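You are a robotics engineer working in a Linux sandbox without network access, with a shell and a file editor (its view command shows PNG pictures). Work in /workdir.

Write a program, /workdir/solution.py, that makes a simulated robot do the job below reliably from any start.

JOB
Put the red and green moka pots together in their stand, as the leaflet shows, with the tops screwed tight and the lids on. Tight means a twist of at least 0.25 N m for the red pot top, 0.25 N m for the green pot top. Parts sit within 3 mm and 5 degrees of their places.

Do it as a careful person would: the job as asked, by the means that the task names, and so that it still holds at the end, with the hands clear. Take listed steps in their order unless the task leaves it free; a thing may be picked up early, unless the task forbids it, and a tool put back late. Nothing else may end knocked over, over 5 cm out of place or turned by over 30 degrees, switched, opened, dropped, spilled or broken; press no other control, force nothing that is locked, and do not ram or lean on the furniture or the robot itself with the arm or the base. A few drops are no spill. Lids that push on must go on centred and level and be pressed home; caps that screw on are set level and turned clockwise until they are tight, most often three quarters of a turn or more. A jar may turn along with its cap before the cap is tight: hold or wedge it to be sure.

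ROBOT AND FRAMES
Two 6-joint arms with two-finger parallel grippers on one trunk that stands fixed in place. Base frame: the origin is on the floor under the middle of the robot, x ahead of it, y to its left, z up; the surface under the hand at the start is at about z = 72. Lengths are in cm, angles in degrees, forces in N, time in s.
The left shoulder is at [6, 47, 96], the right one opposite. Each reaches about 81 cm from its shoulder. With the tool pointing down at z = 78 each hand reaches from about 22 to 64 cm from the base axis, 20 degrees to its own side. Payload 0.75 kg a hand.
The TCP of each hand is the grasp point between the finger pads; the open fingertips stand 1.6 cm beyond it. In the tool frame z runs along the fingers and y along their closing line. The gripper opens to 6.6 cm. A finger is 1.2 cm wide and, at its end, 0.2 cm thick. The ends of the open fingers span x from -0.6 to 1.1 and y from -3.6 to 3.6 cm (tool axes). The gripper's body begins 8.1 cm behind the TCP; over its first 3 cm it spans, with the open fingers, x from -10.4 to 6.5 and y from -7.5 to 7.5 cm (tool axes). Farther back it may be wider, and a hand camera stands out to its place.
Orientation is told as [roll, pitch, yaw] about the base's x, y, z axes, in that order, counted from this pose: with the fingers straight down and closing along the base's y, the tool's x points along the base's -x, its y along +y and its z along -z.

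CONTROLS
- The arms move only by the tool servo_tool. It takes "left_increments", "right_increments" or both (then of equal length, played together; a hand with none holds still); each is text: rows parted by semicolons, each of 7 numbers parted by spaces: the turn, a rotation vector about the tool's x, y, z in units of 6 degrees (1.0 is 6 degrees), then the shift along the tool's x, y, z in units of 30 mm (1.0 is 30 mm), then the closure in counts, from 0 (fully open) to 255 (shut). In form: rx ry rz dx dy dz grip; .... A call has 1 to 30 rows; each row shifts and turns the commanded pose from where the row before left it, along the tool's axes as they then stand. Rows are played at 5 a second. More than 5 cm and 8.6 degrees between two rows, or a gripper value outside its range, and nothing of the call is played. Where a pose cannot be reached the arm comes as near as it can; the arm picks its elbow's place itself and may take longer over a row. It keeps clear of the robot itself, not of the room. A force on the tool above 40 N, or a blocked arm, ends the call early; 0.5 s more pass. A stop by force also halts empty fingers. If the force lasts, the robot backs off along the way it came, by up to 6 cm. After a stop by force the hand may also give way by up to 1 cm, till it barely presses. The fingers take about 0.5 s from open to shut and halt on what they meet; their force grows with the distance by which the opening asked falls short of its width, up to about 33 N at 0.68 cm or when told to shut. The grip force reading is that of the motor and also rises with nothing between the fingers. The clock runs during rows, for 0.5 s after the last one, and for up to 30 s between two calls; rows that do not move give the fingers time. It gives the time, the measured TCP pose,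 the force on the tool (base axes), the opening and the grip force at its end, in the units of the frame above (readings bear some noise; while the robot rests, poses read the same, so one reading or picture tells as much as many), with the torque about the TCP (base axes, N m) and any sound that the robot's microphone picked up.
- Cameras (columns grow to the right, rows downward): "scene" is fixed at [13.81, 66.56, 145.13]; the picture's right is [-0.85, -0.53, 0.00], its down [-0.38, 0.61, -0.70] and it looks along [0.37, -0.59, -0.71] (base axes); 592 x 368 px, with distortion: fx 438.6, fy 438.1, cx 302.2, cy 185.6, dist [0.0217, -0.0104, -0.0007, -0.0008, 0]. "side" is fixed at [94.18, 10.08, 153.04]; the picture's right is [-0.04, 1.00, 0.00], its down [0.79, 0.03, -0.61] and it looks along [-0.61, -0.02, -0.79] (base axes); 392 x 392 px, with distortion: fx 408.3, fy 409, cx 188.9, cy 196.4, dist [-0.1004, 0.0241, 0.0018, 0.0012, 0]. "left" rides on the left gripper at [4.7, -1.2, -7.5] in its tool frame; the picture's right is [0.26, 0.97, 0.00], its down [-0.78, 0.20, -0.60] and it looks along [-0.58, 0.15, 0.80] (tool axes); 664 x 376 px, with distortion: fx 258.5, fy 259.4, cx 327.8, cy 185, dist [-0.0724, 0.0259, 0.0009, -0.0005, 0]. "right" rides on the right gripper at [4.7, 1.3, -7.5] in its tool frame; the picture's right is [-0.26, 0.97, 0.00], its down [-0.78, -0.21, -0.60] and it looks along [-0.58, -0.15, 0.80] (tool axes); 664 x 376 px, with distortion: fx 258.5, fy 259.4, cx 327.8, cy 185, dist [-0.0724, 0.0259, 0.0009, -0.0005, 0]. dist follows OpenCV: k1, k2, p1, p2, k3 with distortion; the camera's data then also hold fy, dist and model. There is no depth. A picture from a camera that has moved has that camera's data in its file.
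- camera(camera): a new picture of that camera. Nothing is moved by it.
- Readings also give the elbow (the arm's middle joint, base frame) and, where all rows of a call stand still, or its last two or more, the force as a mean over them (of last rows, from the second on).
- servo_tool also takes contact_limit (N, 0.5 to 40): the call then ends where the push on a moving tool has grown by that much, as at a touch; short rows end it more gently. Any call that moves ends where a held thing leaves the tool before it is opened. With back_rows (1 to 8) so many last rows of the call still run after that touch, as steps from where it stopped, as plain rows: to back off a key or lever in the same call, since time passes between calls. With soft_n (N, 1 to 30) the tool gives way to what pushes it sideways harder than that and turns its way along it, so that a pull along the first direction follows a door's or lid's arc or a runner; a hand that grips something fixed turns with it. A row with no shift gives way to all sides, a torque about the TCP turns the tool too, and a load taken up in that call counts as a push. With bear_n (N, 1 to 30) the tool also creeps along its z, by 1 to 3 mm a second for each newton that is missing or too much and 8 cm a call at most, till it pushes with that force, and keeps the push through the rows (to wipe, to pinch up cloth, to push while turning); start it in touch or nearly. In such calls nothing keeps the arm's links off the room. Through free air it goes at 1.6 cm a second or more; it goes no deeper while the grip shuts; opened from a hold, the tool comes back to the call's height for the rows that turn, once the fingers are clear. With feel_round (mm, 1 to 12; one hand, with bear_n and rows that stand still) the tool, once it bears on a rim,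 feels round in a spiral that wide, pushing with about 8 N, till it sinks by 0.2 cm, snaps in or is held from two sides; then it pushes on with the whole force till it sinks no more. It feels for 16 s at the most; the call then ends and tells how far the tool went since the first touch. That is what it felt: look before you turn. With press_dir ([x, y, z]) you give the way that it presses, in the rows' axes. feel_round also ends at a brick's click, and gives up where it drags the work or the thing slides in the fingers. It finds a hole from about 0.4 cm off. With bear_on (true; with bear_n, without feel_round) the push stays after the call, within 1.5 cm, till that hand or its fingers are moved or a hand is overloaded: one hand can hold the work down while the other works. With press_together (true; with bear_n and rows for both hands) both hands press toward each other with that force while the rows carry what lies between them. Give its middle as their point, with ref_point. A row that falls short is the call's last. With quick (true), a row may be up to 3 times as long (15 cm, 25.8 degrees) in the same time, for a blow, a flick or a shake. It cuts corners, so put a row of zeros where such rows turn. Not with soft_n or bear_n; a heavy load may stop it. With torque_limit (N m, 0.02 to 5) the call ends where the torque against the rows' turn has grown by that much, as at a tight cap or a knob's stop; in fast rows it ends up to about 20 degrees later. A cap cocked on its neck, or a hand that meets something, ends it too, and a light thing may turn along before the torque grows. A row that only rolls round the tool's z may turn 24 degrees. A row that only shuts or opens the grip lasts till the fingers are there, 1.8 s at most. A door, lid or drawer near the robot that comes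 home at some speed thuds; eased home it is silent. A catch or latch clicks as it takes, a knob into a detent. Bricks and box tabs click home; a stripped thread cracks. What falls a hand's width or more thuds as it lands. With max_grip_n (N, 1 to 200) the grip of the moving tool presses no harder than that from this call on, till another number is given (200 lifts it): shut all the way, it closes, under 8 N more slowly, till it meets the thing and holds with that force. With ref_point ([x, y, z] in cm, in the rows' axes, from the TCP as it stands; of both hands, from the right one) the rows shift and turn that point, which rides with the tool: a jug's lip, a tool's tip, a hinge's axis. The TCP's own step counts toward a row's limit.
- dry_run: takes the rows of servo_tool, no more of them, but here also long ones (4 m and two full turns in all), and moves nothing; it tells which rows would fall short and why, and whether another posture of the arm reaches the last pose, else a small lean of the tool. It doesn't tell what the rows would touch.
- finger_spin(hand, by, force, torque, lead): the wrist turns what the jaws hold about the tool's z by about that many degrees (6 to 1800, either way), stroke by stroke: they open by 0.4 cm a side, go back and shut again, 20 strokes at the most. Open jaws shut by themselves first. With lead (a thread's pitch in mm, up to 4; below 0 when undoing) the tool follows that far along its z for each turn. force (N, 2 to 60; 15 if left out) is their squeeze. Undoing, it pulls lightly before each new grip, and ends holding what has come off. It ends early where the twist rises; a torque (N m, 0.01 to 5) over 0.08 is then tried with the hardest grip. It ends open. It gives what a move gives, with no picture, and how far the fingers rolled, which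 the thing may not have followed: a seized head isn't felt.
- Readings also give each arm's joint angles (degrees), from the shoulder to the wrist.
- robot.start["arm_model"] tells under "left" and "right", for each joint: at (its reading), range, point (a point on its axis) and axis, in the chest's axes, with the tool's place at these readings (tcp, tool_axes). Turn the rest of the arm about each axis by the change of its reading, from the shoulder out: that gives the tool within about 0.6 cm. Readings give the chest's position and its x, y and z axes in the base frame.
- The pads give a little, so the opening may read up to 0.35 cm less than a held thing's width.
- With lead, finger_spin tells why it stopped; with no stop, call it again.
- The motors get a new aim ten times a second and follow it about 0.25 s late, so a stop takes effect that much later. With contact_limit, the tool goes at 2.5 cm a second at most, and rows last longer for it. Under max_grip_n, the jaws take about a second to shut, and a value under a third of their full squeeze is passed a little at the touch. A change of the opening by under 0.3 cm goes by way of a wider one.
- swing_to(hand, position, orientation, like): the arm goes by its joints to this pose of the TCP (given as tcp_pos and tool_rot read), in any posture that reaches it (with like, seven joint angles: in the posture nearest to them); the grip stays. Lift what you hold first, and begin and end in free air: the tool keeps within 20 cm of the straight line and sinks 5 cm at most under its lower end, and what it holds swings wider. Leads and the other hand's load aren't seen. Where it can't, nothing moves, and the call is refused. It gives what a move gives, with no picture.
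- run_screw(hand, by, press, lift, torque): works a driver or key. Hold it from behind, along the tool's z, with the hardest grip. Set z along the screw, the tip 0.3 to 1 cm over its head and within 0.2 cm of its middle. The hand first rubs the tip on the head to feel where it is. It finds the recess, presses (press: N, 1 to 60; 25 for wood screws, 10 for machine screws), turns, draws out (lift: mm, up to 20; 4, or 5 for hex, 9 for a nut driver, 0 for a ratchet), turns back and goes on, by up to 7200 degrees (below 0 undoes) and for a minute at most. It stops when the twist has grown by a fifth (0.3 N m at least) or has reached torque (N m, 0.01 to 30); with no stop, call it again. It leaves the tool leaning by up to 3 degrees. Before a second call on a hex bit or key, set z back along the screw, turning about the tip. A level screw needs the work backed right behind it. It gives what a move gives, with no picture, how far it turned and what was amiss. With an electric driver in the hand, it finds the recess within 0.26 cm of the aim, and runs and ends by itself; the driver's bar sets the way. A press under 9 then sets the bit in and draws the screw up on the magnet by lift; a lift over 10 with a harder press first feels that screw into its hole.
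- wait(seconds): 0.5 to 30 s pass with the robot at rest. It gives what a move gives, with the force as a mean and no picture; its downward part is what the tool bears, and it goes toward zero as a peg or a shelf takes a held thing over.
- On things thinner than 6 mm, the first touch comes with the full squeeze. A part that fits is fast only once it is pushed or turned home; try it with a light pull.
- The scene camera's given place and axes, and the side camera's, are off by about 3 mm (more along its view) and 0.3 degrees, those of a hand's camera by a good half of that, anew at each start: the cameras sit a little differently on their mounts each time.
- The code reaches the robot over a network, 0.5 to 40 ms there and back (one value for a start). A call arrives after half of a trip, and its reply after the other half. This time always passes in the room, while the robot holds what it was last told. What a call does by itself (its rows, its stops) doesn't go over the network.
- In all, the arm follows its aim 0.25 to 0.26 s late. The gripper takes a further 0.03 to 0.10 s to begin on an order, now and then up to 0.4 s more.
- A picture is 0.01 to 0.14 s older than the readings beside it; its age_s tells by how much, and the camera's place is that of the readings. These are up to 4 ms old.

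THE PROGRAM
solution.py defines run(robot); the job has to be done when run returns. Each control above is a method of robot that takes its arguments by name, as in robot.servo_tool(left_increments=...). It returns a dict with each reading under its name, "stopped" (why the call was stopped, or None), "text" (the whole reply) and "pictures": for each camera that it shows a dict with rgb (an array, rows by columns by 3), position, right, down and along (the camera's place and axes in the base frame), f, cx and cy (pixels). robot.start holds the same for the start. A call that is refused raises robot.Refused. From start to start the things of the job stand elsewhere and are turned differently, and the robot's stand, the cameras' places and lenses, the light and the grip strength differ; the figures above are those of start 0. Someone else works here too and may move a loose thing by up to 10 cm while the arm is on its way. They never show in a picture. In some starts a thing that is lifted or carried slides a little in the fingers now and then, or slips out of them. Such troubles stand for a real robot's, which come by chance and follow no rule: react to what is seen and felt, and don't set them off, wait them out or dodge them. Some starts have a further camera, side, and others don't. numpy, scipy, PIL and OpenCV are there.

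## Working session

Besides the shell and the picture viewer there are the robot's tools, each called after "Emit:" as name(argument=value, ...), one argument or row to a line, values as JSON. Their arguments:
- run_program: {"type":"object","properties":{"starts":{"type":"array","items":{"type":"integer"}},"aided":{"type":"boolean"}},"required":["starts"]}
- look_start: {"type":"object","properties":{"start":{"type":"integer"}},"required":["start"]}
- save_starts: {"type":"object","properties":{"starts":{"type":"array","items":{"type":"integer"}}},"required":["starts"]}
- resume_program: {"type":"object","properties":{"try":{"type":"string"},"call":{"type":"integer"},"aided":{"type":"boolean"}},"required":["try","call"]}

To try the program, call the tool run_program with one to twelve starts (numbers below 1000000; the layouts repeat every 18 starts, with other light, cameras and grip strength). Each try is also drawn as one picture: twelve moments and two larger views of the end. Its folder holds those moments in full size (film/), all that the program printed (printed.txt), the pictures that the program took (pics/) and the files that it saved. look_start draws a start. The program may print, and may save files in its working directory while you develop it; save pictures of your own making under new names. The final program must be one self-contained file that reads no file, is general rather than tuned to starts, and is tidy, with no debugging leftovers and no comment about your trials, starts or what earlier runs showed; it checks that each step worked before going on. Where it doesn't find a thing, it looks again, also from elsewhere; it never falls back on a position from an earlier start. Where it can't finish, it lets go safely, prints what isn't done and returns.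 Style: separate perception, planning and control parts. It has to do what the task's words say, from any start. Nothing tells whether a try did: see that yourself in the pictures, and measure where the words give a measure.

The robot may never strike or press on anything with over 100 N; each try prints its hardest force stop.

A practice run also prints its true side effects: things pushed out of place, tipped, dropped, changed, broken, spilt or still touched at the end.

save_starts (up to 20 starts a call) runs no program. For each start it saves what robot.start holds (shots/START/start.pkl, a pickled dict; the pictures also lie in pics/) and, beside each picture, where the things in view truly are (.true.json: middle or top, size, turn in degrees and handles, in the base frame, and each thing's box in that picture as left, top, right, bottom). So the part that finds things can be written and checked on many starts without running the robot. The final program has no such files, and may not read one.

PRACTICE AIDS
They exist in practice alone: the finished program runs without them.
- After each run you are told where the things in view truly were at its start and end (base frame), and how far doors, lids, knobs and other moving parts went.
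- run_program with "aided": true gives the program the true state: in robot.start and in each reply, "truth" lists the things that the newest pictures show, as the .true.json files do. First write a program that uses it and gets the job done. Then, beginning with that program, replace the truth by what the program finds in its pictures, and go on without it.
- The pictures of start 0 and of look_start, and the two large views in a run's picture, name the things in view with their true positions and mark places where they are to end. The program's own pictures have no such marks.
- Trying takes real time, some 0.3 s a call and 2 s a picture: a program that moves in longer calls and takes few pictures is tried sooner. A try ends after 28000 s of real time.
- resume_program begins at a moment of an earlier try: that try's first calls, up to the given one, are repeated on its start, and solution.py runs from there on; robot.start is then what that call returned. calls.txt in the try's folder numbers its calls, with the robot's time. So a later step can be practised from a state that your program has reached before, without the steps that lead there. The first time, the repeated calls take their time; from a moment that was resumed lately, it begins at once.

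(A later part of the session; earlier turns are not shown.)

```bash
cd /workdir; ls; cat build.sh; wc -l src/* exp/*
```

```text
build.sh
exp
mont.py
pics
runs
shots
solution.py
src
start0
v
#!/bin/bash
cd /workdir
case "$1" in
 core) cat src/a_geometry.py src/b_view.py src/c_calib.py src/x_arm.py exp/dbg.py "${@:2}" > solution.py;;
esac
python3 -c "import ast;ast.parse(open('solution.py').read())"
  133 src/a_geometry.py
  200 src/b_view.py
   25 src/c_calib.py
  112 src/x_arm.py
   11 exp/a2.py
   39 exp/a3.py
   39 exp/a4.py
   63 exp/ba.py
   29 exp/dbg.py
   23 exp/e1.py
   28 exp/e2.py
   16 exp/e3.py
   20 exp/e4.py
   65 exp/e5.py
   14 exp/fing.py
   69 exp/fit.py
   42 exp/geo.py
   61 exp/lib0.py
   90 exp/lib1.py
   45 exp/lib2.py
   74 exp/pba.py
   51 exp/vis.py
 1249 total
```

```bash
cd /workdir; cat src/a_geometry.py src/b_view.py
```

```text
import math
from dataclasses import dataclass, field

import cv2
import numpy as np
from scipy import ndimage, sparse
from scipy.spatial.transform import Rotation

# ======================================================================================
# Geometry and kinematics (cm and radians, unless a name or comment says degrees)
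# ======================================================================================

UP = np.array([0.0, 0.0, 1.0])
TOOL_DOWN = np.diag([-1.0, 1.0, -1.0])
MOVING_JOINTS = [0, 1, 3, 4, 5, 6]
rad, deg, norm = np.radians, np.degrees, np.linalg.norm


def turn(vector):
    """Rotation matrix of a rotation vector."""
    return cv2.Rodrigues(np.asarray(vector, float))[0]


def turn_of(matrix):
    """Rotation vector of a rotation matrix."""
    return Rotation.from_matrix(matrix).as_rotvec()


def nearest_rotation(matrix):
    left, _, right = np.linalg.svd(matrix)
    return left @ right


def wrap(angle):
    return (angle + np.pi) % (2 * np.pi) - np.pi


def bearing(vector):
    return math.atan2(vector[1], vector[0])


def level(angle):
    """Level unit vector with this bearing."""
    return np.array([math.cos(angle), math.sin(angle), 0.0])


def at_height(point, z):
    return np.array([point[0], point[1], z], float)


def hand_axes(yaw, lean=0.0):
    """Tool axes with the camera facing `yaw` and the fingers leaning that way by `lean`."""
    return turn(UP * yaw) @ turn([0.0, -lean, 0.0]) @ TOOL_DOWN


@dataclass
class Pose:
    point: np.ndarray
    axes: np.ndarray

    def to_world(self, local):
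        return self.point + np.asarray(local) @ self.axes.T

    def to_local(self, world):
        return (np.asarray(world) - self.point) @ self.axes

    def shifted(self, shift):
        return Pose(self.point + shift, self.axes)

    def turned(self, vector, about):
        rotation = turn(vector)
        return Pose(about + rotation @ (self.point - about), rotation @ self.axes)

    def error_to(self, other):
        return np.r_[other.point - self.point, turn_of(other.axes @ self.axes.T)]


class Chain:
    """The six joints of one arm."""

    def __init__(self, model, chest):
        self.home = rad(np.array(model["at"])[MOVING_JOINTS])
        self.limits = rad(np.array(model["range"])[MOVING_JOINTS])
        self.points = chest.to_world(np.array(model["point"])[MOVING_JOINTS])
        axes = np.array(model["axis"])[MOVING_JOINTS] @ chest.axes.T
        self.axes = axes / norm(axes, axis=1)[:, None]
        tool_axes = nearest_rotation(chest.axes @ np.array(model["tool_axes"]).T)
        self.tool = Pose(chest.to_world(model["tcp"]), tool_axes)
        self.shoulder, elbow, wrist = self.points[[1, 2, 4]]
        self.span = norm(elbow - self.shoulder) + norm(wrist - elbow)
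        self.hand_length = norm(self.tool.point - wrist)

    def state(self, joints):
        """Tool pose, Jacobian and a point on each joint's axis."""
        rotation, shift = np.eye(3), np.zeros(3)
        axes, points = np.zeros((6, 3)), np.zeros((6, 3))
        for i in range(6):
            axes[i], points[i] = rotation @ self.axes[i], rotation @ self.points[i] + shift
            rotation = rotation @ turn(self.axes[i] * (joints[i] - self.home[i]))
            shift = points[i] - rotation @ self.points[i]
        pose = Pose(rotation @ self.tool.point + shift, rotation @ self.tool.axes)
        return pose, np.vstack([np.cross(axes, pose.point - points).T, axes.T]), points

    def pose(self, joints):
        return self.state(joints)[0]

    def solve(self, pose, seed):
        """Joint angles near `seed` that bring the tool to `pose`, or as near as they can."""
        joints = np.array(seed, float)
        for _ in range(40):
            reached, jacobian, _ = self.state(joints)
            error = reached.error_to(pose)
            if np.abs(error).max() < 1e-5:
                break
            step = np.linalg.solve(jacobian.T @ jacobian + 1e-4 * np.eye(6), jacobian.T @ error)
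            joints += step * min(1.0, 0.25 / np.abs(step).max())
        return joints

    def wrist(self, pose):
        return pose.point - self.hand_length * pose.axes[:, 2]

    def slack(self, pose):
        """How much farther the arm could stretch with the hand turned as in `pose`."""
        return self.span - norm(self.wrist(pose) - self.shoulder)

    def heading(self, point):
        return bearing(point - self.shoulder)

    def roll(self, pose):
        """About the angle of the last joint in `pose`."""
        return wrap(bearing(pose.axes[:, 1]) - np.pi / 2 - self.heading(self.wrist(pose)))


# ======================================================================================
# Perception: pictures and edges
# ======================================================================================

# Outline of the finger on the tool's +y side, with y counted from its pad.
FINGER_OUTLINE = np.array(
    [(x, y, 1.65) for x in (-0.6, 0.8) for y in (0.0, 0.3)]
    + [(x, y, -3.7) for x in (-2.9, 1.3) for y in (0.3, 2.2)]
    + [(1.9, 1.2, -3.7), (1.9, 2.6, -3.7)]
    + [(x, y, -6.0) for x in (-3.5, 1.6) for y in (0.3, 4.0)])


def sample(image, pixels):
    """Bilinear samples of an image at an array of (column, row) places."""
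    flat = np.asarray(pixels, np.float32).reshape(-1, 2)
    padded = np.vstack([flat, np.zeros((-len(flat) % 512, 2), np.float32)]).reshape(-1, 512, 2)
    values = cv2.remap(image, padded, None, cv2.INTER_LINEAR, borderMode=cv2.BORDER_CONSTANT)
    values = values.reshape(-1, *image.shape[2:])[:len(flat)]
    return values.reshape(pixels.shape[:-1] + image.shape[2:])


class View:
    """A hand camera's picture, with the arm's readings when it was taken."""

    def __init__(self, picture, side, joints, read_tool, opening):
        self.rgb = np.ascontiguousarray(picture["rgb"])
        self.side, self.joints, self.opening = side, joints, opening
        self.focal = np.array([picture["f"], picture.get("fy", picture["f"])], float)
        self.middle = np.array([picture["cx"], picture["cy"]], float)
        self.distortion = np.array(picture.get("dist", np.zeros(5)), float)
        axes = nearest_rotation(np.array([picture[k] for k in ("right", "down", "along")]).T)
        self.camera, self.tool = Pose(np.array(picture["position"], float), axes), read_tool
        self.mount = Pose(read_tool.to_local(self.camera.point), read_tool.axes.T @ axes)
        self.tone = cv2.GaussianBlur(self.rgb.astype(np.float32) / 255, (0, 0), 0.6) ** 0.7
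        self.free = self.free_mask()

    def free_mask(self):
        """1 where the picture shows the room, 0 where it shows the hand's own fingers."""
        mask = np.zeros(self.rgb.shape[:2], np.uint8)
        mask[2:-2, 2:-2] = 1
        for sign in (1, -1):
            outline = (FINGER_OUTLINE + [0, self.opening / 2, 0]) * [1, sign, 1]
            pixels = self.project(self.tool.to_world(outline))
            cv2.fillConvexPoly(mask, cv2.convexHull(pixels.round().astype(np.int32)), 0)
        return cv2.erode(mask, np.ones((7, 7), np.uint8)).astype(np.float32)

    def project(self, points):
        local = self.camera.to_local(points)
        depth = np.maximum(local[..., 2], 0.05)
        x, y = local[..., 0] / depth, local[..., 1] / depth
        r2 = np.minimum(x * x + y * y, 9.0)
        k1, k2, p1, p2, k3 = self.distortion
        gain = 1 + r2 * (k1 + r2 * (k2 + r2 * k3))
        bent = np.stack([x * gain + 2 * p1 * x * y + p2 * (r2 + 2 * x * x),
                         y * gain + p1 * (r2 + 2 * y * y) + 2 * p2 * x * y], -1)
        return np.clip(bent * self.focal + self.middle, -4000, 4000)

    def undistort(self, pixels):
        matrix = np.diag(np.r_[self.focal, 1.0])
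        matrix[:2, 2] = self.middle
        pixels = np.asarray(pixels, float).reshape(-1, 1, 2)
        flat = cv2.undistortPointsIter(pixels, matrix, self.distortion, None, None, (3, 30, 1e-8))
        return flat.reshape(-1, 2)

    def sees(self, points):
        return sample(self.free, self.project(points)) > 0.99

    def normals(self, points, tangents):
        """Pixels of points on a curve and the curve's normals in the picture."""
        pixels = self.project(points)
        along = self.project(points + 0.01 * tangents) - pixels
        along /= norm(along, axis=-1, keepdims=True) + 1e-12
        return pixels, np.stack([-along[..., 1], along[..., 0]], -1)

    def trace(self, points, tangents, reach):
        """The edge within `reach` pixels of each point: its offset, strength and sign."""
        pixels, normals = self.normals(points, tangents)
        steps = np.arange(-reach - 0.75, reach + 0.8, 0.25)
        profile = sample(self.tone, pixels[:, None] + steps[:, None] * normals[:, None])
        change, steps = profile[:, 4:] - profile[:, :-4], steps[2:-2]
        strength = norm(change, axis=2)
        peak = np.zeros(strength.shape, bool)
        peak[:, 1:-1] = (strength[:, 1:-1] >= strength[:, :-2]) & (strength[:, 1:-1] > strength[:, 2:])
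        merit = peak * np.sqrt(strength) * np.exp(-0.5 * (steps / reach) ** 2)
        rows, best = np.arange(len(points)), np.clip(merit.argmax(1), 1, len(steps) - 2)
        before, top, after = (strength[rows, best + k] for k in (-1, 0, 1))
        fine = np.clip(0.5 * (before - after) / (before - 2 * top + after - 1e-9), -1, 1)
        visible = sample(self.free, pixels) > 0.99
        found = visible & (merit.max(1) > 0)
        return Trace(pixels, normals, steps[best] + 0.25 * fine, top * found,
                     np.sign(change[rows, best].sum(1)), visible)


@dataclass
class Trace:
    pixels: np.ndarray
    normals: np.ndarray
    offset: np.ndarray
    strength: np.ndarray
    sign: np.ndarray
    visible: np.ndarray


@dataclass
class Outline:
    """Edges of a thing as points with tangents, in the thing's own frame."""
    points: np.ndarray
    tangents: np.ndarray

    @staticmethod
    def rings(rings, spacing=0.2):
        points, tangents = [], []
        for radius, height in rings:
            count = max(16, int(2 * np.pi * radius / spacing))
            angle = np.arange(count) * 2 * np.pi / count
            cos, sin, one = np.cos(angle), np.sin(angle), np.ones(count)
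            points.append(np.c_[radius * cos, radius * sin, height * one])
            tangents.append(np.c_[-sin, cos, 0 * one])
        return Outline(np.vstack(points), np.vstack(tangents))

    @staticmethod
    def rectangle(length, width, height, spacing):
        corners = np.array([(1, 1), (-1, 1), (-1, -1), (1, -1)]) * [length / 2, width / 2]
        points, tangents = [], []
        for start, end in zip(corners, np.roll(corners, -1, 0)):
            count = int(norm(end - start) / spacing)
            share = (np.arange(count)[:, None] + 0.5) / count
            points.append(np.c_[start + share * (end - start), np.full(count, height)])
            tangents.append(np.tile(np.r_[(end - start) / norm(end - start), 0.0], (count, 1)))
        return Outline(np.vstack(points), np.vstack(tangents))

    def shifted(self, shift):
        return Outline(self.points + shift, self.tangents)

    def __add__(self, other):
        return Outline(np.vstack([self.points, other.points]), np.vstack([self.tangents, other.tangents]))


@dataclass
class Fit:
    pose: Pose
    support: float  # share of the visible outline that lies on an edge
    seen: float     # share of the outline that is visible


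def search_outline(views, outline, pose, span, step=0.1):
    """The level shift of `pose`, within `span`, at which the outline lies best on edges."""
    ticks = np.arange(-span, span + 1e-6, step)
    shifts = np.stack(np.meshgrid(ticks, ticks, [0.0]), -1).reshape(-1, 1, 3)
    points = pose.to_world(outline.points[::2]) + shifts
    tangents = outline.tangents[::2] @ pose.axes.T
    total, count = 0.0, 0.0
    for view in views:
        pixels, normals = view.normals(points, tangents)
        soft = cv2.GaussianBlur(view.tone, (0, 0), 1.0)
        slope_x, slope_y = (sample(cv2.Sobel(soft, -1, *order), pixels) for order in ((1, 0), (0, 1)))
        across = norm(slope_x * normals[..., :1] + slope_y * normals[..., 1:], axis=-1)
        along = norm(slope_x * normals[..., 1:] - slope_y * normals[..., :1], axis=-1)
        visible = sample(view.free, pixels) > 0.99
        total = total + (visible * (across - 2 * along).clip(0) / (across + 0.25)).sum(1)
        count = count + visible.sum(1)
    score = total / (count + 0.25 * points.shape[1])
    return pose.shifted(shifts[np.argmax(score), 0])


def fit_outline(views, outline, pose, spread, reaches=(4, 3, 2, 1.5, 1.5)):
    """Refines `pose` so that the outline lies on the edges in the views.

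    `spread` is how far the pose may be off: three shifts and three turns along its own axes.
    Bright things bleed into dark ones in a picture; that shift is fitted along with the pose.
    """
    start, bleed = pose, 0.1
    frame = np.kron(np.eye(2), start.axes)
    prior = np.zeros((7, 7))
    prior[:6, :6] = frame @ np.diag(1 / np.square(spread)) @ frame.T
    prior[6, 6] = 1 / 0.1 ** 2
    for reach in reaches:
        points, tangents = pose.to_world(outline.points), outline.tangents @ pose.axes.T
        traces = [view.trace(points, tangents, reach) for view in views]
        rows = []
        for view, trace in zip(views, traces):
            slope = np.stack([((view.project(points + 0.01 * axis) - trace.pixels) * trace.normals).sum(1)
                              for axis in np.eye(3)], 1) / 0.01
            rows.append(np.c_[slope, np.cross(points - pose.point, slope), -trace.sign])
        rows = np.vstack(rows)
        offset = np.concatenate([trace.offset for trace in traces])
        strength = np.concatenate([trace.strength for trace in traces])
        wanted = np.r_[pose.error_to(start), 0.1]
        step = np.r_[np.zeros(6), bleed]
        for _ in range(4):
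            miss = offset - rows @ step
            weight = strength ** 2 / (strength ** 2 + 0.04 ** 2) / (1 + (miss / (0.4 * reach)) ** 2) ** 2
            weighted = rows.T * weight
            step = np.linalg.solve(weighted @ rows + prior, weighted @ offset + prior @ wanted)
        pose, bleed = Pose(pose.point + step[:3], turn(step[3:6]) @ pose.axes), step[6]
    visible = np.concatenate([trace.visible for trace in traces])
    hits = (np.abs(offset - rows @ step) < 0.6) & (strength > 0.025)
    return Fit(pose, hits.sum() / max(visible.sum(), 1), visible.mean())
```

```bash
cd /workdir; cat src/c_calib.py src/x_arm.py exp/dbg.py exp/e5.py
```

```text
class Calibration:
    """What an arm's readings are off by: its joints' zeros and its camera's seat."""

    SPREAD = np.r_[rad([1.0, 1.0, 1.0, 3.0, 3.0, 3.0]), [0.17] * 3, rad([0.17] * 3)]

    def __init__(self, chain):
        self.chain, self.values = chain, np.zeros(12)

    @property
    def offsets(self):
        return self.values[:6]

    def tool(self, joints):
        return self.chain.pose(joints + self.offsets)

    def place(self, view):
        """Sets the view's camera pose. Returns how that pose changes with the values."""
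        tool, jacobian, _ = self.chain.state(view.joints + self.offsets)
        view.tool = tool
        view.camera = Pose(tool.to_world(view.mount.point + self.values[6:9]),
                           tool.axes @ turn(self.values[9:]) @ view.mount.axes)
        jacobian[:3] += np.cross(jacobian[3:].T, view.camera.point - tool.point).T
        return np.hstack([jacobian, np.kron(np.eye(2), tool.axes)])


# ======================================================================================
# Control: one arm
# ======================================================================================

OPEN_WIDTH = 6.6
ROW_SHIFT, ROW_TURN = 3.0, rad(6.0)


class Arm:
    """Moves one hand in the calibrated frame and takes its pictures."""

    def __init__(self, robot, readings, side):
        self.robot, self.readings, self.side = robot, readings, side
        chest = Pose(np.array(readings["chest position"]), nearest_rotation(np.array(readings["chest axes"]).T))
        self.chain = Chain(readings["arm_model"][side], chest)
        self.calibration = Calibration(self.chain)
        self.closure = 0
        self.resume()

    def resume(self):
        """Takes the place where the arm stands as its command and its goal."""
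        self.command, self.goal = self.joints, self.pose

    def read(self, name):
        return self.readings[f"{self.side}_{name}"]

    @property
    def read_pose(self):
        axes = Rotation.from_euler("xyz", self.read("tool_rot"), degrees=True).as_matrix() @ TOOL_DOWN
        return Pose(np.array(self.read("tcp_pos")), axes)

    @property
    def joints(self):
        return self.chain.solve(self.read_pose, rad(np.array(self.read("joint angles"))[MOVING_JOINTS]))

    @property
    def pose(self):
        return self.calibration.tool(self.joints)

    @property
    def opening(self):
        return self.read("grip_width")

    def look(self):
        picture = self.robot.camera(camera=self.side)["pictures"][self.side]
        view = View(picture, self.side, self.joints, self.read_pose, self.opening)
        self.calibration.place(view)
        return view

    def play(self, commands, **options):
        """Plays a list of joint commands, a row or more each. Returns why it stopped, if it did."""
        rows, last = [], self.chain.pose(self.command)
        for joints in commands:
            pose = self.chain.pose(joints)
            shift, spin = pose.point - last.point, turn_of(last.axes.T @ pose.axes)
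            count = max(1, math.ceil(norm(shift) / 4.5), math.ceil(deg(norm(spin)) / 8.0))
            for i in range(count):
                local = shift @ last.axes @ turn(spin * i / count)
                numbers = np.r_[spin / ROW_TURN, local / ROW_SHIFT] / count
                rows.append(" ".join(f"{n:.5f}" for n in numbers) + f" {self.closure}")
            last = pose
        for first in range(0, len(rows), 30):
            increments = {f"{self.side}_increments": "; ".join(rows[first:first + 30])}
            reply = self.robot.servo_tool(**increments, **options)
            self.readings.update(reply)
            if reply["stopped"]:
                self.resume()
                return reply["stopped"]
        self.command = commands[-1]
        return None

    def follow(self, poses, keep_trim=False, rest=0, **options):
        """Goes through the poses. With `keep_trim`, the lead that makes up for friction stays."""
        offsets = self.calibration.offsets
        joints = self.chain.solve(self.goal, self.joints + offsets)
        trim, commands = self.command + offsets - joints, []
        for i, pose in enumerate(poses):
            joints = self.chain.solve(pose, joints)
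            commands.append(joints - offsets + trim * (1 if keep_trim else 1 - (i + 1) / len(poses)))
        self.goal = poses[-1]
        return self.play(commands + commands[-1:] * rest, **options)

    def move(self, pose, step=3.0, **options):
        """Goes straight to `pose`, `step` cm a row."""
        start, error = self.goal, self.goal.error_to(pose)
        count = max(1, math.ceil(norm(error[:3]) / step), math.ceil(norm(error[3:]) / ROW_TURN))
        poses = [Pose(start.point + error[:3] * share, turn(error[3:] * share) @ start.axes)
                 for share in np.arange(1, count + 1) / count]
        return self.follow(poses, **options)

    def settle(self, pose=None, tip=(0, 0, 0), sideways=0.05, height=0.2, angle=rad(0.7), tries=10):
        """Trims the command until the point `tip` of the tool frame is where `pose` puts it."""
        self.goal = self.goal if pose is None else pose
        scale = 1 / np.array([sideways, sideways, height, angle, angle, angle])
        stiffness = np.diag(1 / rad([1.0, 0.5, 1.0, 1.0, 1.0, 1.0]))
        for attempt in range(tries + 1):
            reached, jacobian, _ = self.chain.state(self.joints + self.calibration.offsets)
            jacobian[:3] += np.cross(jacobian[3:].T, reached.axes @ tip).T
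            error = reached.error_to(self.goal)
            error[:3] = self.goal.to_world(tip) - reached.to_world(tip)
            if norm(error[:2]) < sideways and abs(error[2]) < height and norm(error[3:]) < angle:
                return True
            step = np.linalg.lstsq(np.vstack([jacobian * scale[:, None], stiffness]),
                                   np.r_[error * scale, np.zeros(6)], rcond=None)[0]
            if attempt == tries or self.play([self.command + 0.8 * step]):
                return False

    def set_opening(self, width, force=200):
        self.closure = int(np.clip(round(255 * (1 - width / OPEN_WIDTH)), 0, 255))
        return self.play([self.command], max_grip_n=force)


import pickle
np.set_printoptions(precision=2,suppress=True,linewidth=200)
class Rec:
    """records pictures and truth"""
    def __init__(s,robot):
        s.r=robot;s.start=robot.start;s.Refused=robot.Refused;s.last=dict(robot.start);s.log=[];s.truth={};s.tag='';s.n=0;s.note(robot.start)
    def note(s,r):
        for t in (r.get('truth') or []): s.truth[t['name']]=t
    def __getattr__(s,name):
        def f(**k):
            r=getattr(s.r,name)(**k);s.last.update(r);s.note(r);s.n+=1
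            if name=='camera': s.log.append(dict(tag=s.tag,n=s.n,cam=k['camera'],pic=r['pictures'][k['camera']],truth=dict(s.truth),read={k:v for k,v in s.last.items() if k not in('pictures','text','truth')}))
            return r
        return f
    def save(s,**k): pickle.dump(dict(log=s.log,model=s.start.get('arm_model'),**k),open('log.pkl','wb'))
def tr(R,*ns):
    for n in ns:
        t=R.truth[n];print('   truth',n,t['centre'],'yaw',t['yaw'],'tilt',t['tilt'],t['foot_top_z'])
def show(A,tag):
    L=A.readings;d=A.side;P=A.pose
    print(tag,'#',A.robot.n,'p',P.point,'rpy',Rotation.from_matrix(P.axes@TOOL_DOWN).as_euler('xyz',degrees=True).round(1),'F',L[d+'_contact_force'],'M',L[d+'_moment'],'w',L[d+'_grip_width'],L[d+'_finger_force'],L['stopped'] or '',[l for l in L['text'].split('\n') if not l.startswith(('left','right','chest','time'))] or '')
CALX={'left':np.array([0.27,0.48,-0.33,-1.76,1.48,1.54,0.14,0.03,0.11,0.11,-0.28,-0.03]),'right':np.array([0.67,0.26,0,-1.15,-0.38,0.73,-0.08,0.08,-0.02,0.01,-0.11,-0.01])}
def arms0(robot):
    R=Rec(robot);rd=dict(robot.start)
    if 'arm_model' not in rd: rd['arm_model']=pickle.load(open('/workdir/shots/0/start.pkl','rb'))['arm_model']
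    out=[]
    for s in('left','right'):
        A=Arm(R,rd,s);x=CALX[s].copy();x[:6]=rad(x[:6]);x[9:]=rad(x[9:]);A.calibration.values=x;A.resume();out.append(A)
    return R,*out
BZ=73.1
RINGS={'boiler':[(2.4,6.2),(2.17,6.2)],'funnel':[(2.4,5.25),(2.02,5.25)],'gasket':[(2.65,.8),(1.95,.55)],'plate':[(2.25,.15)],'top':[(3.1,7.4),(2.87,7.4),(.42,6.2)],'lid':[(3.1,.8),(.57,3.1)],'pocket':[(3.07,0)]}
def find(A,kind,p,span=.8,zs=.1,tag=''):
    A.robot.tag=kind+' '+tag;v=A.look();o=Outline.rings(RINGS[kind])
    P=search_outline([v],o,Pose(np.array(p,float),np.eye(3)),span) if span else Pose(p,np.eye(3))
    f=fit_outline([v],o,P,[1,1,zs,.005,.005,1e-3]);print('  find',kind,tag,f.pose.point,'sup %.2f seen %.2f'%(f.support,f.seen));return f.pose.point,v
def hover(A,p,yaw,z=92):
    if A.goal.point[2]<z: A.move(Pose(at_height(A.goal.point,z),A.goal.axes),2)
    A.move(Pose(at_height(p,z),hand_axes(rad(yaw))))
def lower(A,P,tip=(0,0,0)):
    A.move(P.shifted(UP*1.),1,keep_trim=True,contact_limit=8);A.settle(tip=tip,height=.3);A.move(P.shifted(UP*.25),.5,keep_trim=True,contact_limit=8);return A.settle(P,tip,tries=4,height=.15)
def pick(A,kind,name,foot,gz,yaw,force=12):
    R=A.robot
    for k in range(2):
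        t=R.truth[name];c=np.array(t['centre'])+[-.25,.3,0]
        if kind=='top': c+=1.6*level(rad(t['yaw']))
        hover(A,c,yaw);A.move(Pose(at_height(c,foot+gz+3.5),hand_axes(rad(yaw))),rest=1)
        c0=t['centre'];R.tag='check';A.look()
        if R.truth[name]['centre']==c0: break
    c,_=find(A,kind,at_height(c,foot),tag='pre')
    P=Pose(at_height(c,foot+gz),hand_axes(rad(yaw)));A.move(P.shifted(UP*2.4),1,keep_trim=True);A.settle(height=.4)
    c,_=find(A,kind,c,0,tag='near');P=Pose(at_height(c,foot+gz),hand_axes(rad(yaw)));A.settle(P.shifted(UP*2.3),height=.4)
    print(lower(A,P));A.set_opening(0,force);show(A,'grip '+kind)
    c,v=find(A,kind,c,0,tag='gripped');loc=v.tool.to_local(c);print('  local',loc)
    return loc
def put(A,kind,loc,target,yaw,above):
    ax=hand_axes(rad(yaw));P=Pose(target-ax@loc,ax)
    hover(A,P.point,yaw,max(93,P.point[2]+5));A.move(P.shifted(UP*above),1.5);A.settle(tip=loc,height=.4)
    c,v=find(A,kind,A.pose.to_world(loc),0,tag='held');loc=v.tool.to_local(c);print('  local',loc)
    P=Pose(target-ax@loc,ax);A.settle(P.shifted(UP*(above-.1)),loc,height=.4)
    return P,loc
def side(B,p,tag):
    B.robot.tag=tag;B.look()
def run(robot):
    R,A,B=arms0(robot);yaw=-30
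    u=level(rad(58));q=np.array([44.6,15.4,0])-u*13
    def peek(tag,z):
        P=Pose(at_height(q,z),hand_axes(rad(58),rad(50)));B.move(P.shifted(-u*8+UP*6));B.move(P,rest=2);R.tag=tag;B.look();B.move(P.shifted(-u*8+UP*6))
    B.move(Pose(np.array([32,-10,95.]),hand_axes(rad(58),rad(40))))
    hover(A,[44.6,15.4],yaw);A.move(Pose(np.array([44.6,15.4,81.]),hand_axes(rad(yaw))),rest=2)
    pk,_=find(A,'pocket',[44.6,15.4,BZ+2.4])
    loc=pick(A,'boiler','large boiler',BZ,5.0,-40,20)
    P,loc=put(A,'boiler',loc,at_height(pk,BZ+2.4),yaw,1.2);lower(A,P.shifted(UP*.1),loc);show(A,'at mouth')
    for i in range(2): A.move(A.goal.shifted(-UP*1.2),.15,keep_trim=True,contact_limit=4);show(A,'down');print('  foot',A.pose.to_world(loc)-[*pk[:2],BZ])
    A.set_opening(6.6);hover(A,A.goal.point,yaw);A.move(Pose(at_height(pk,85),hand_axes(rad(yaw))),rest=2)
    c,_=find(A,'boiler',at_height(pk,BZ+1.2),zs=.5,tag='placed');tr(R,'large boiler','pot stand');peek('boiler',84)
    rim=R.truth['large boiler']['foot_top_z'][1]-.1
    loc=pick(A,'funnel','large filled funnel',BZ,5.3+1.1,-15)
    P,loc=put(A,'funnel',loc,at_height(c,rim-5.3+.9),yaw,5.5);A.move(P.shifted(UP*2),1,keep_trim=True);lower(A,P,loc);show(A,'funnel in')
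    A.set_opening(6.6);A.move(Pose(at_height(pk,85),hand_axes(rad(yaw))),rest=2);c,_=find(A,'funnel',at_height(c,rim-5.2),zs=.3,tag='placed');tr(R,'large filled funnel','large boiler');peek('funnel',84)
    ftop=R.truth['large filled funnel']['foot_top_z'][1]-.1
    loc=pick(A,'gasket','large gasket',BZ,1.78,-60)
    P,loc=put(A,'gasket',loc,at_height(c,ftop),yaw,1.5);lower(A,P.shifted(UP*.1),loc);show(A,'gasket over')
    A.move(A.goal.shifted(-UP*1.2),.15,keep_trim=True,contact_limit=4);show(A,'down');print('  foot',A.pose.to_world(loc)-[*c[:2],ftop])
    A.set_opening(6.6);A.move(Pose(at_height(pk,85),hand_axes(rad(yaw))),rest=2);c,_=find(A,'gasket',at_height(c,ftop-.3),zs=.3,tag='placed');tr(R,'large gasket');peek('gasket',84)
    gtop=R.truth['large gasket']['foot_top_z'][1]-.1
    loc=pick(A,'plate','large filter plate',BZ+.7,2.0,-25)
    P,loc=put(A,'plate',loc,at_height(c,gtop),yaw,1.5);lower(A,P.shifted(UP*.1),loc);show(A,'plate over')
    A.move(A.goal.shifted(-UP*1.2),.15,keep_trim=True,contact_limit=4);show(A,'down');print('  foot',A.pose.to_world(loc)-[*c[:2],gtop])
    A.set_opening(6.6);A.move(Pose(at_height(pk,85),hand_axes(rad(yaw))),rest=2);c2,_=find(A,'plate',at_height(c,gtop-.3),zs=.3,tag='placed');tr(R,'large filter plate','large gasket');peek('plate',84)
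    loc=pick(A,'top','red pot top',BZ,6.6,0,30)
    hover(A,A.goal.point,0,97);hover(A,[38,10],0,97);B.move(Pose(at_height(np.array([38,10,0])-u*10,90),hand_axes(rad(58),rad(70))),rest=2);R.tag='under';B.look()
    B.move(Pose(np.array([28,-12,95.]),hand_axes(rad(58),rad(40))))
    P,loc=put(A,'top',loc,at_height(c,gtop),90,1.5);show(A,'top over');print(repr(c),repr(loc),gtop)
    R.save()
```

View /workdir/start0/pics/000_scene.png

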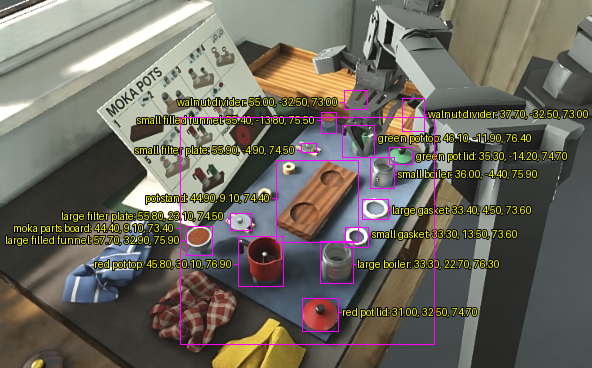

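```bash
cd /workdir; cat mont.py; ls runs; ls runs/007_start0 runs/007_start0/pics | head -60; cat runs/007_start0/printed.txt | cut -c1-220
```

```text
import cv2,numpy as np,sys
def mont(files,out,cols=3,scale=1.0,labels=None):
    ims=[cv2.imread(f) if isinstance(f,str) else f for f in files]
    ims=[cv2.resize(i,None,fx=scale,fy=scale,interpolation=cv2.INTER_CUBIC if scale>1 else cv2.INTER_AREA) if scale!=1 else i.copy() for i in ims]
    h=max(i.shape[0] for i in ims);w=max(i.shape[1] for i in ims)
    rows=(len(ims)+cols-1)//cols
    M=np.zeros((rows*h,cols*w,3),np.uint8)
    for k,i in enumerate(ims):
        if labels: cv2.putText(i,str(labels[k]),(3,14),0,0.5,(0,255,255),1)
        M[k//cols*h:k//cols*h+i.shape[0],k%cols*w:k%cols*w+i.shape[1]]=i
    cv2.imwrite(out,M)
002_start4
003_start0
004_start0
004_start2
004_start5
005_start0
006_start0
007_start0
runs/007_start0:
calls.txt
film
film.png
log.pkl
pics
printed.txt
solution.py

runs/007_start0/pics:
000_left.json
000_left.png
000_right.json
000_right.png
000_scene.json
000_scene.png
000_side.json
000_side.png
005_left.json
005_left.png
009_left.json
009_left.png
010_left.json
010_left.png
024_left.json
024_left.png
038_left.json
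038_left.png
049_left.json
049_left.png
065_left.json
065_left.png
068_right.json
068_right.png
074_left.json
074_left.png
075_left.json
075_left.png
083_left.json
083_left.png
104_left.json
104_left.png
115_left.json
115_left.png
138_left.json
138_left.png
142_right.json
142_right.png
148_left.json
148_left.png
149_left.json
149_left.png
162_left.json
162_left.png
193_left.json
193_left.png
206_left.json
206_left.png
217_left.json
217_left.png
  find pocket  [44.62 14.93 75.49] sup 0.16 seen 1.00
  find boiler pre [33.01 22.99 73.22] sup 0.76 seen 1.00
  find boiler near [32.97 23.02 73.22] sup 0.74 seen 1.00
True
grip boiler # 32 p [32.91 23.05 78.03] rpy [  0.1  -0.2 -40.2] F [1.1, -1.2, 3.2] M [-0.16, -0.18, 0.03] w 5.9 20.1  
  find boiler gripped [33.02 23.06 73.18] sup 0.75 seen 0.82
  local [-0.06  0.07  4.85]
  find boiler held [44.62 14.96 76.64] sup 0.73 seen 0.81
  local [-0.07  0.08  4.81]
at mouth # 49 p [44.54 15.02 80.35] rpy [ -0.    0.1 -29.8] F [-4.0, 4.8, 3.5] M [0.01, -0.04, -0.02] w 5.9 19.0  
down # 50 p [44.55 14.98 80.34] rpy [  0.1   0.1 -29.6] F [-0.1, -0.2, -0.4] M [-0.21, -0.13, 0.03] w 5.9 19.3 stopped in row 5 (left hand): the force on the tool changed by as much as was asked; the commanded pose now l
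  foot [0.03 0.09 2.43]
down # 51 p [44.52 14.99 80.35] rpy [  0.1   0.1 -29.6] F [3.0, -1.8, 0.1] M [-0.1, -0.1, 0.03] w 5.9 19.2 stopped in row 2 (left hand): the force on the tool changed by as much as was asked; the commanded pose now lies 
  foot [-0.    0.1   2.44]
  find boiler placed [45.15 14.88 74.37] sup 0.55 seen 1.00
   truth large boiler [44.9, 14.7, 78.7] yaw -80.0 tilt 0 [75.6, 81.8]
   truth pot stand [47.7, 4.5, 74.4] yaw -90.0 tilt 0 [73.2, 75.6]
  find funnel pre [57.35 33.26 73.15] sup 0.90 seen 1.00
  find funnel near [57.33 33.28 73.2 ] sup 0.84 seen 1.00
True
grip funnel # 89 p [57.21 33.36 79.43] rpy [ -0.    0.2 -15. ] F [4.5, -0.3, 3.1] M [0.09, 0.27, 0.01] w 4.63 10.1  
  find funnel gripped [57.37 33.33 73.18] sup 0.72 seen 0.79
  local [-0.17  0.02  6.24]
  find funnel held [45.13 14.9  82.93] sup 0.66 seen 0.78
  local [-0.11  0.01  6.13]
funnel in # 117 p [45.19 14.87 83.74] rpy [ -0.   -0.7 -30. ] F [3.5, -2.8, 11.9] M [0.24, 0.15, -0.05] w 4.63 9.5  
  find funnel placed [45.56 14.79 76.67] sup 0.38 seen 1.00
   truth large filled funnel [46.6, 13.9, 80.7] yaw -175.0 tilt 27 [76.8, 84.6]
   truth large boiler [45.9, 14.3, 78.7] yaw -77.0 tilt 0 [75.6, 81.8]
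  find gasket pre [33.2   4.82 73.14] sup 0.90 seen 1.00
  find gasket near [33.16  4.82 73.12] sup 0.82 seen 1.00
False
grip gasket # 168 p [33.2   4.61 75.05] rpy [ -0.   -0.7 -59.9] F [8.7, 2.6, 31.0] M [-2.36, -0.12, 0.68] w 5.24 10.0  
  find gasket gripped [33.14  4.78 73.08] sup 0.86 seen 0.86
  local [0.2  0.04 1.97]
  find gasket held [45.59 14.81 85.89] sup 0.76 seen 0.85
  local [0.22 0.05 2.01]
gasket over # 187 p [45.65 14.69 86.5 ] rpy [  0.1  -0.1 -30.2] F [-10.7, 8.1, -1.6] M [-0.01, -0.09, 0.0] w 5.24 9.9  
down # 188 p [45.82 14.5  85.9 ] rpy [ -0.2  -0.3 -30.2] F [-3.0, 1.2, -1.2] M [-0.08, -0.17, -0.04] w 5.24 10.7 stopped in row 9 (left hand): the force on the tool changed by as much as was asked; the commanded pose now
  foot [ 0.1  -0.16 -0.6 ]
  find gasket placed [44.77 14.96 84.22] sup 0.28 seen 0.92
   truth large gasket [45.7, 14.3, 83.4] yaw -62.0 tilt 20 [81.8, 85.1]
  find plate pre [55.5  23.54 73.68] sup 0.83 seen 1.00
  find plate near [55.51 23.53 73.66] sup 0.87 seen 1.00
False
grip plate # 224 p [55.49 23.54 75.74] rpy [  0.1   0.2 -25.1] F [-5.4, 2.5, 3.6] M [0.05, -0.02, -0.06] w 1.08 16.0  
  find plate gripped [55.54 23.58 73.65] sup 0.76 seen 0.49
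  local [-0.03  0.06  2.09]
  find plate held [44.7  15.05 86.46] sup 0.76 seen 0.49
  local [0.03 0.08 2.08]
plate over # 248 p [44.74 14.87 87.1 ] rpy [ -0.   -0.  -30.3] F [0.4, -1.5, 1.9] M [-0.04, -0.12, -0.01] w 1.06 14.5  
down # 249 p [44.68 14.94 86.87] rpy [  0.1   0.3 -30.3] F [0.6, -0.8, -1.8] M [-0.15, -0.06, -0.01] w 1.06 15.1 stopped in row 5 (left hand): the force on the tool changed by as much as was asked; the commanded pose now
  foot [-0.09  0.06 -0.21]
  find plate placed [44.59 15.03 84.71] sup 0.31 seen 1.00
   truth large filter plate [44.4, 15.1, 83.5] yaw -93.0 tilt 18 [82.0, 85.1]
   truth large gasket [45.5, 14.6, 83.0] yaw -63.0 tilt 28 [81.0, 85.1]
  find top pre [43.9  30.41 73.16] sup 0.87 seen 1.00
  find top near [43.9  30.42 73.13] sup 0.84 seen 0.96
True
grip top # 291 p [43.9  30.38 79.73] rpy [-0.1 -0.   0.4] F [0.2, 1.3, 6.0] M [0.01, -0.03, 0.02] w 6.12 32.3  
  find top gripped [43.9  30.46 73.11] sup 0.76 seen 0.69
  local [-0.    0.09  6.61]
  find top held [44.84 14.95 86.88] sup 0.73 seen 0.70
  local [0.   0.02 6.57]
top over # 312 p [44.89 14.94 93.04] rpy [-0.1  0.  90. ] F [-3.5, 2.4, -1.3] M [-0.08, -0.22, -0.01] w 6.12 32.4  
array([44.77, 14.96, 84.22]) array([0.  , 0.02, 6.57]) 85.0
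```

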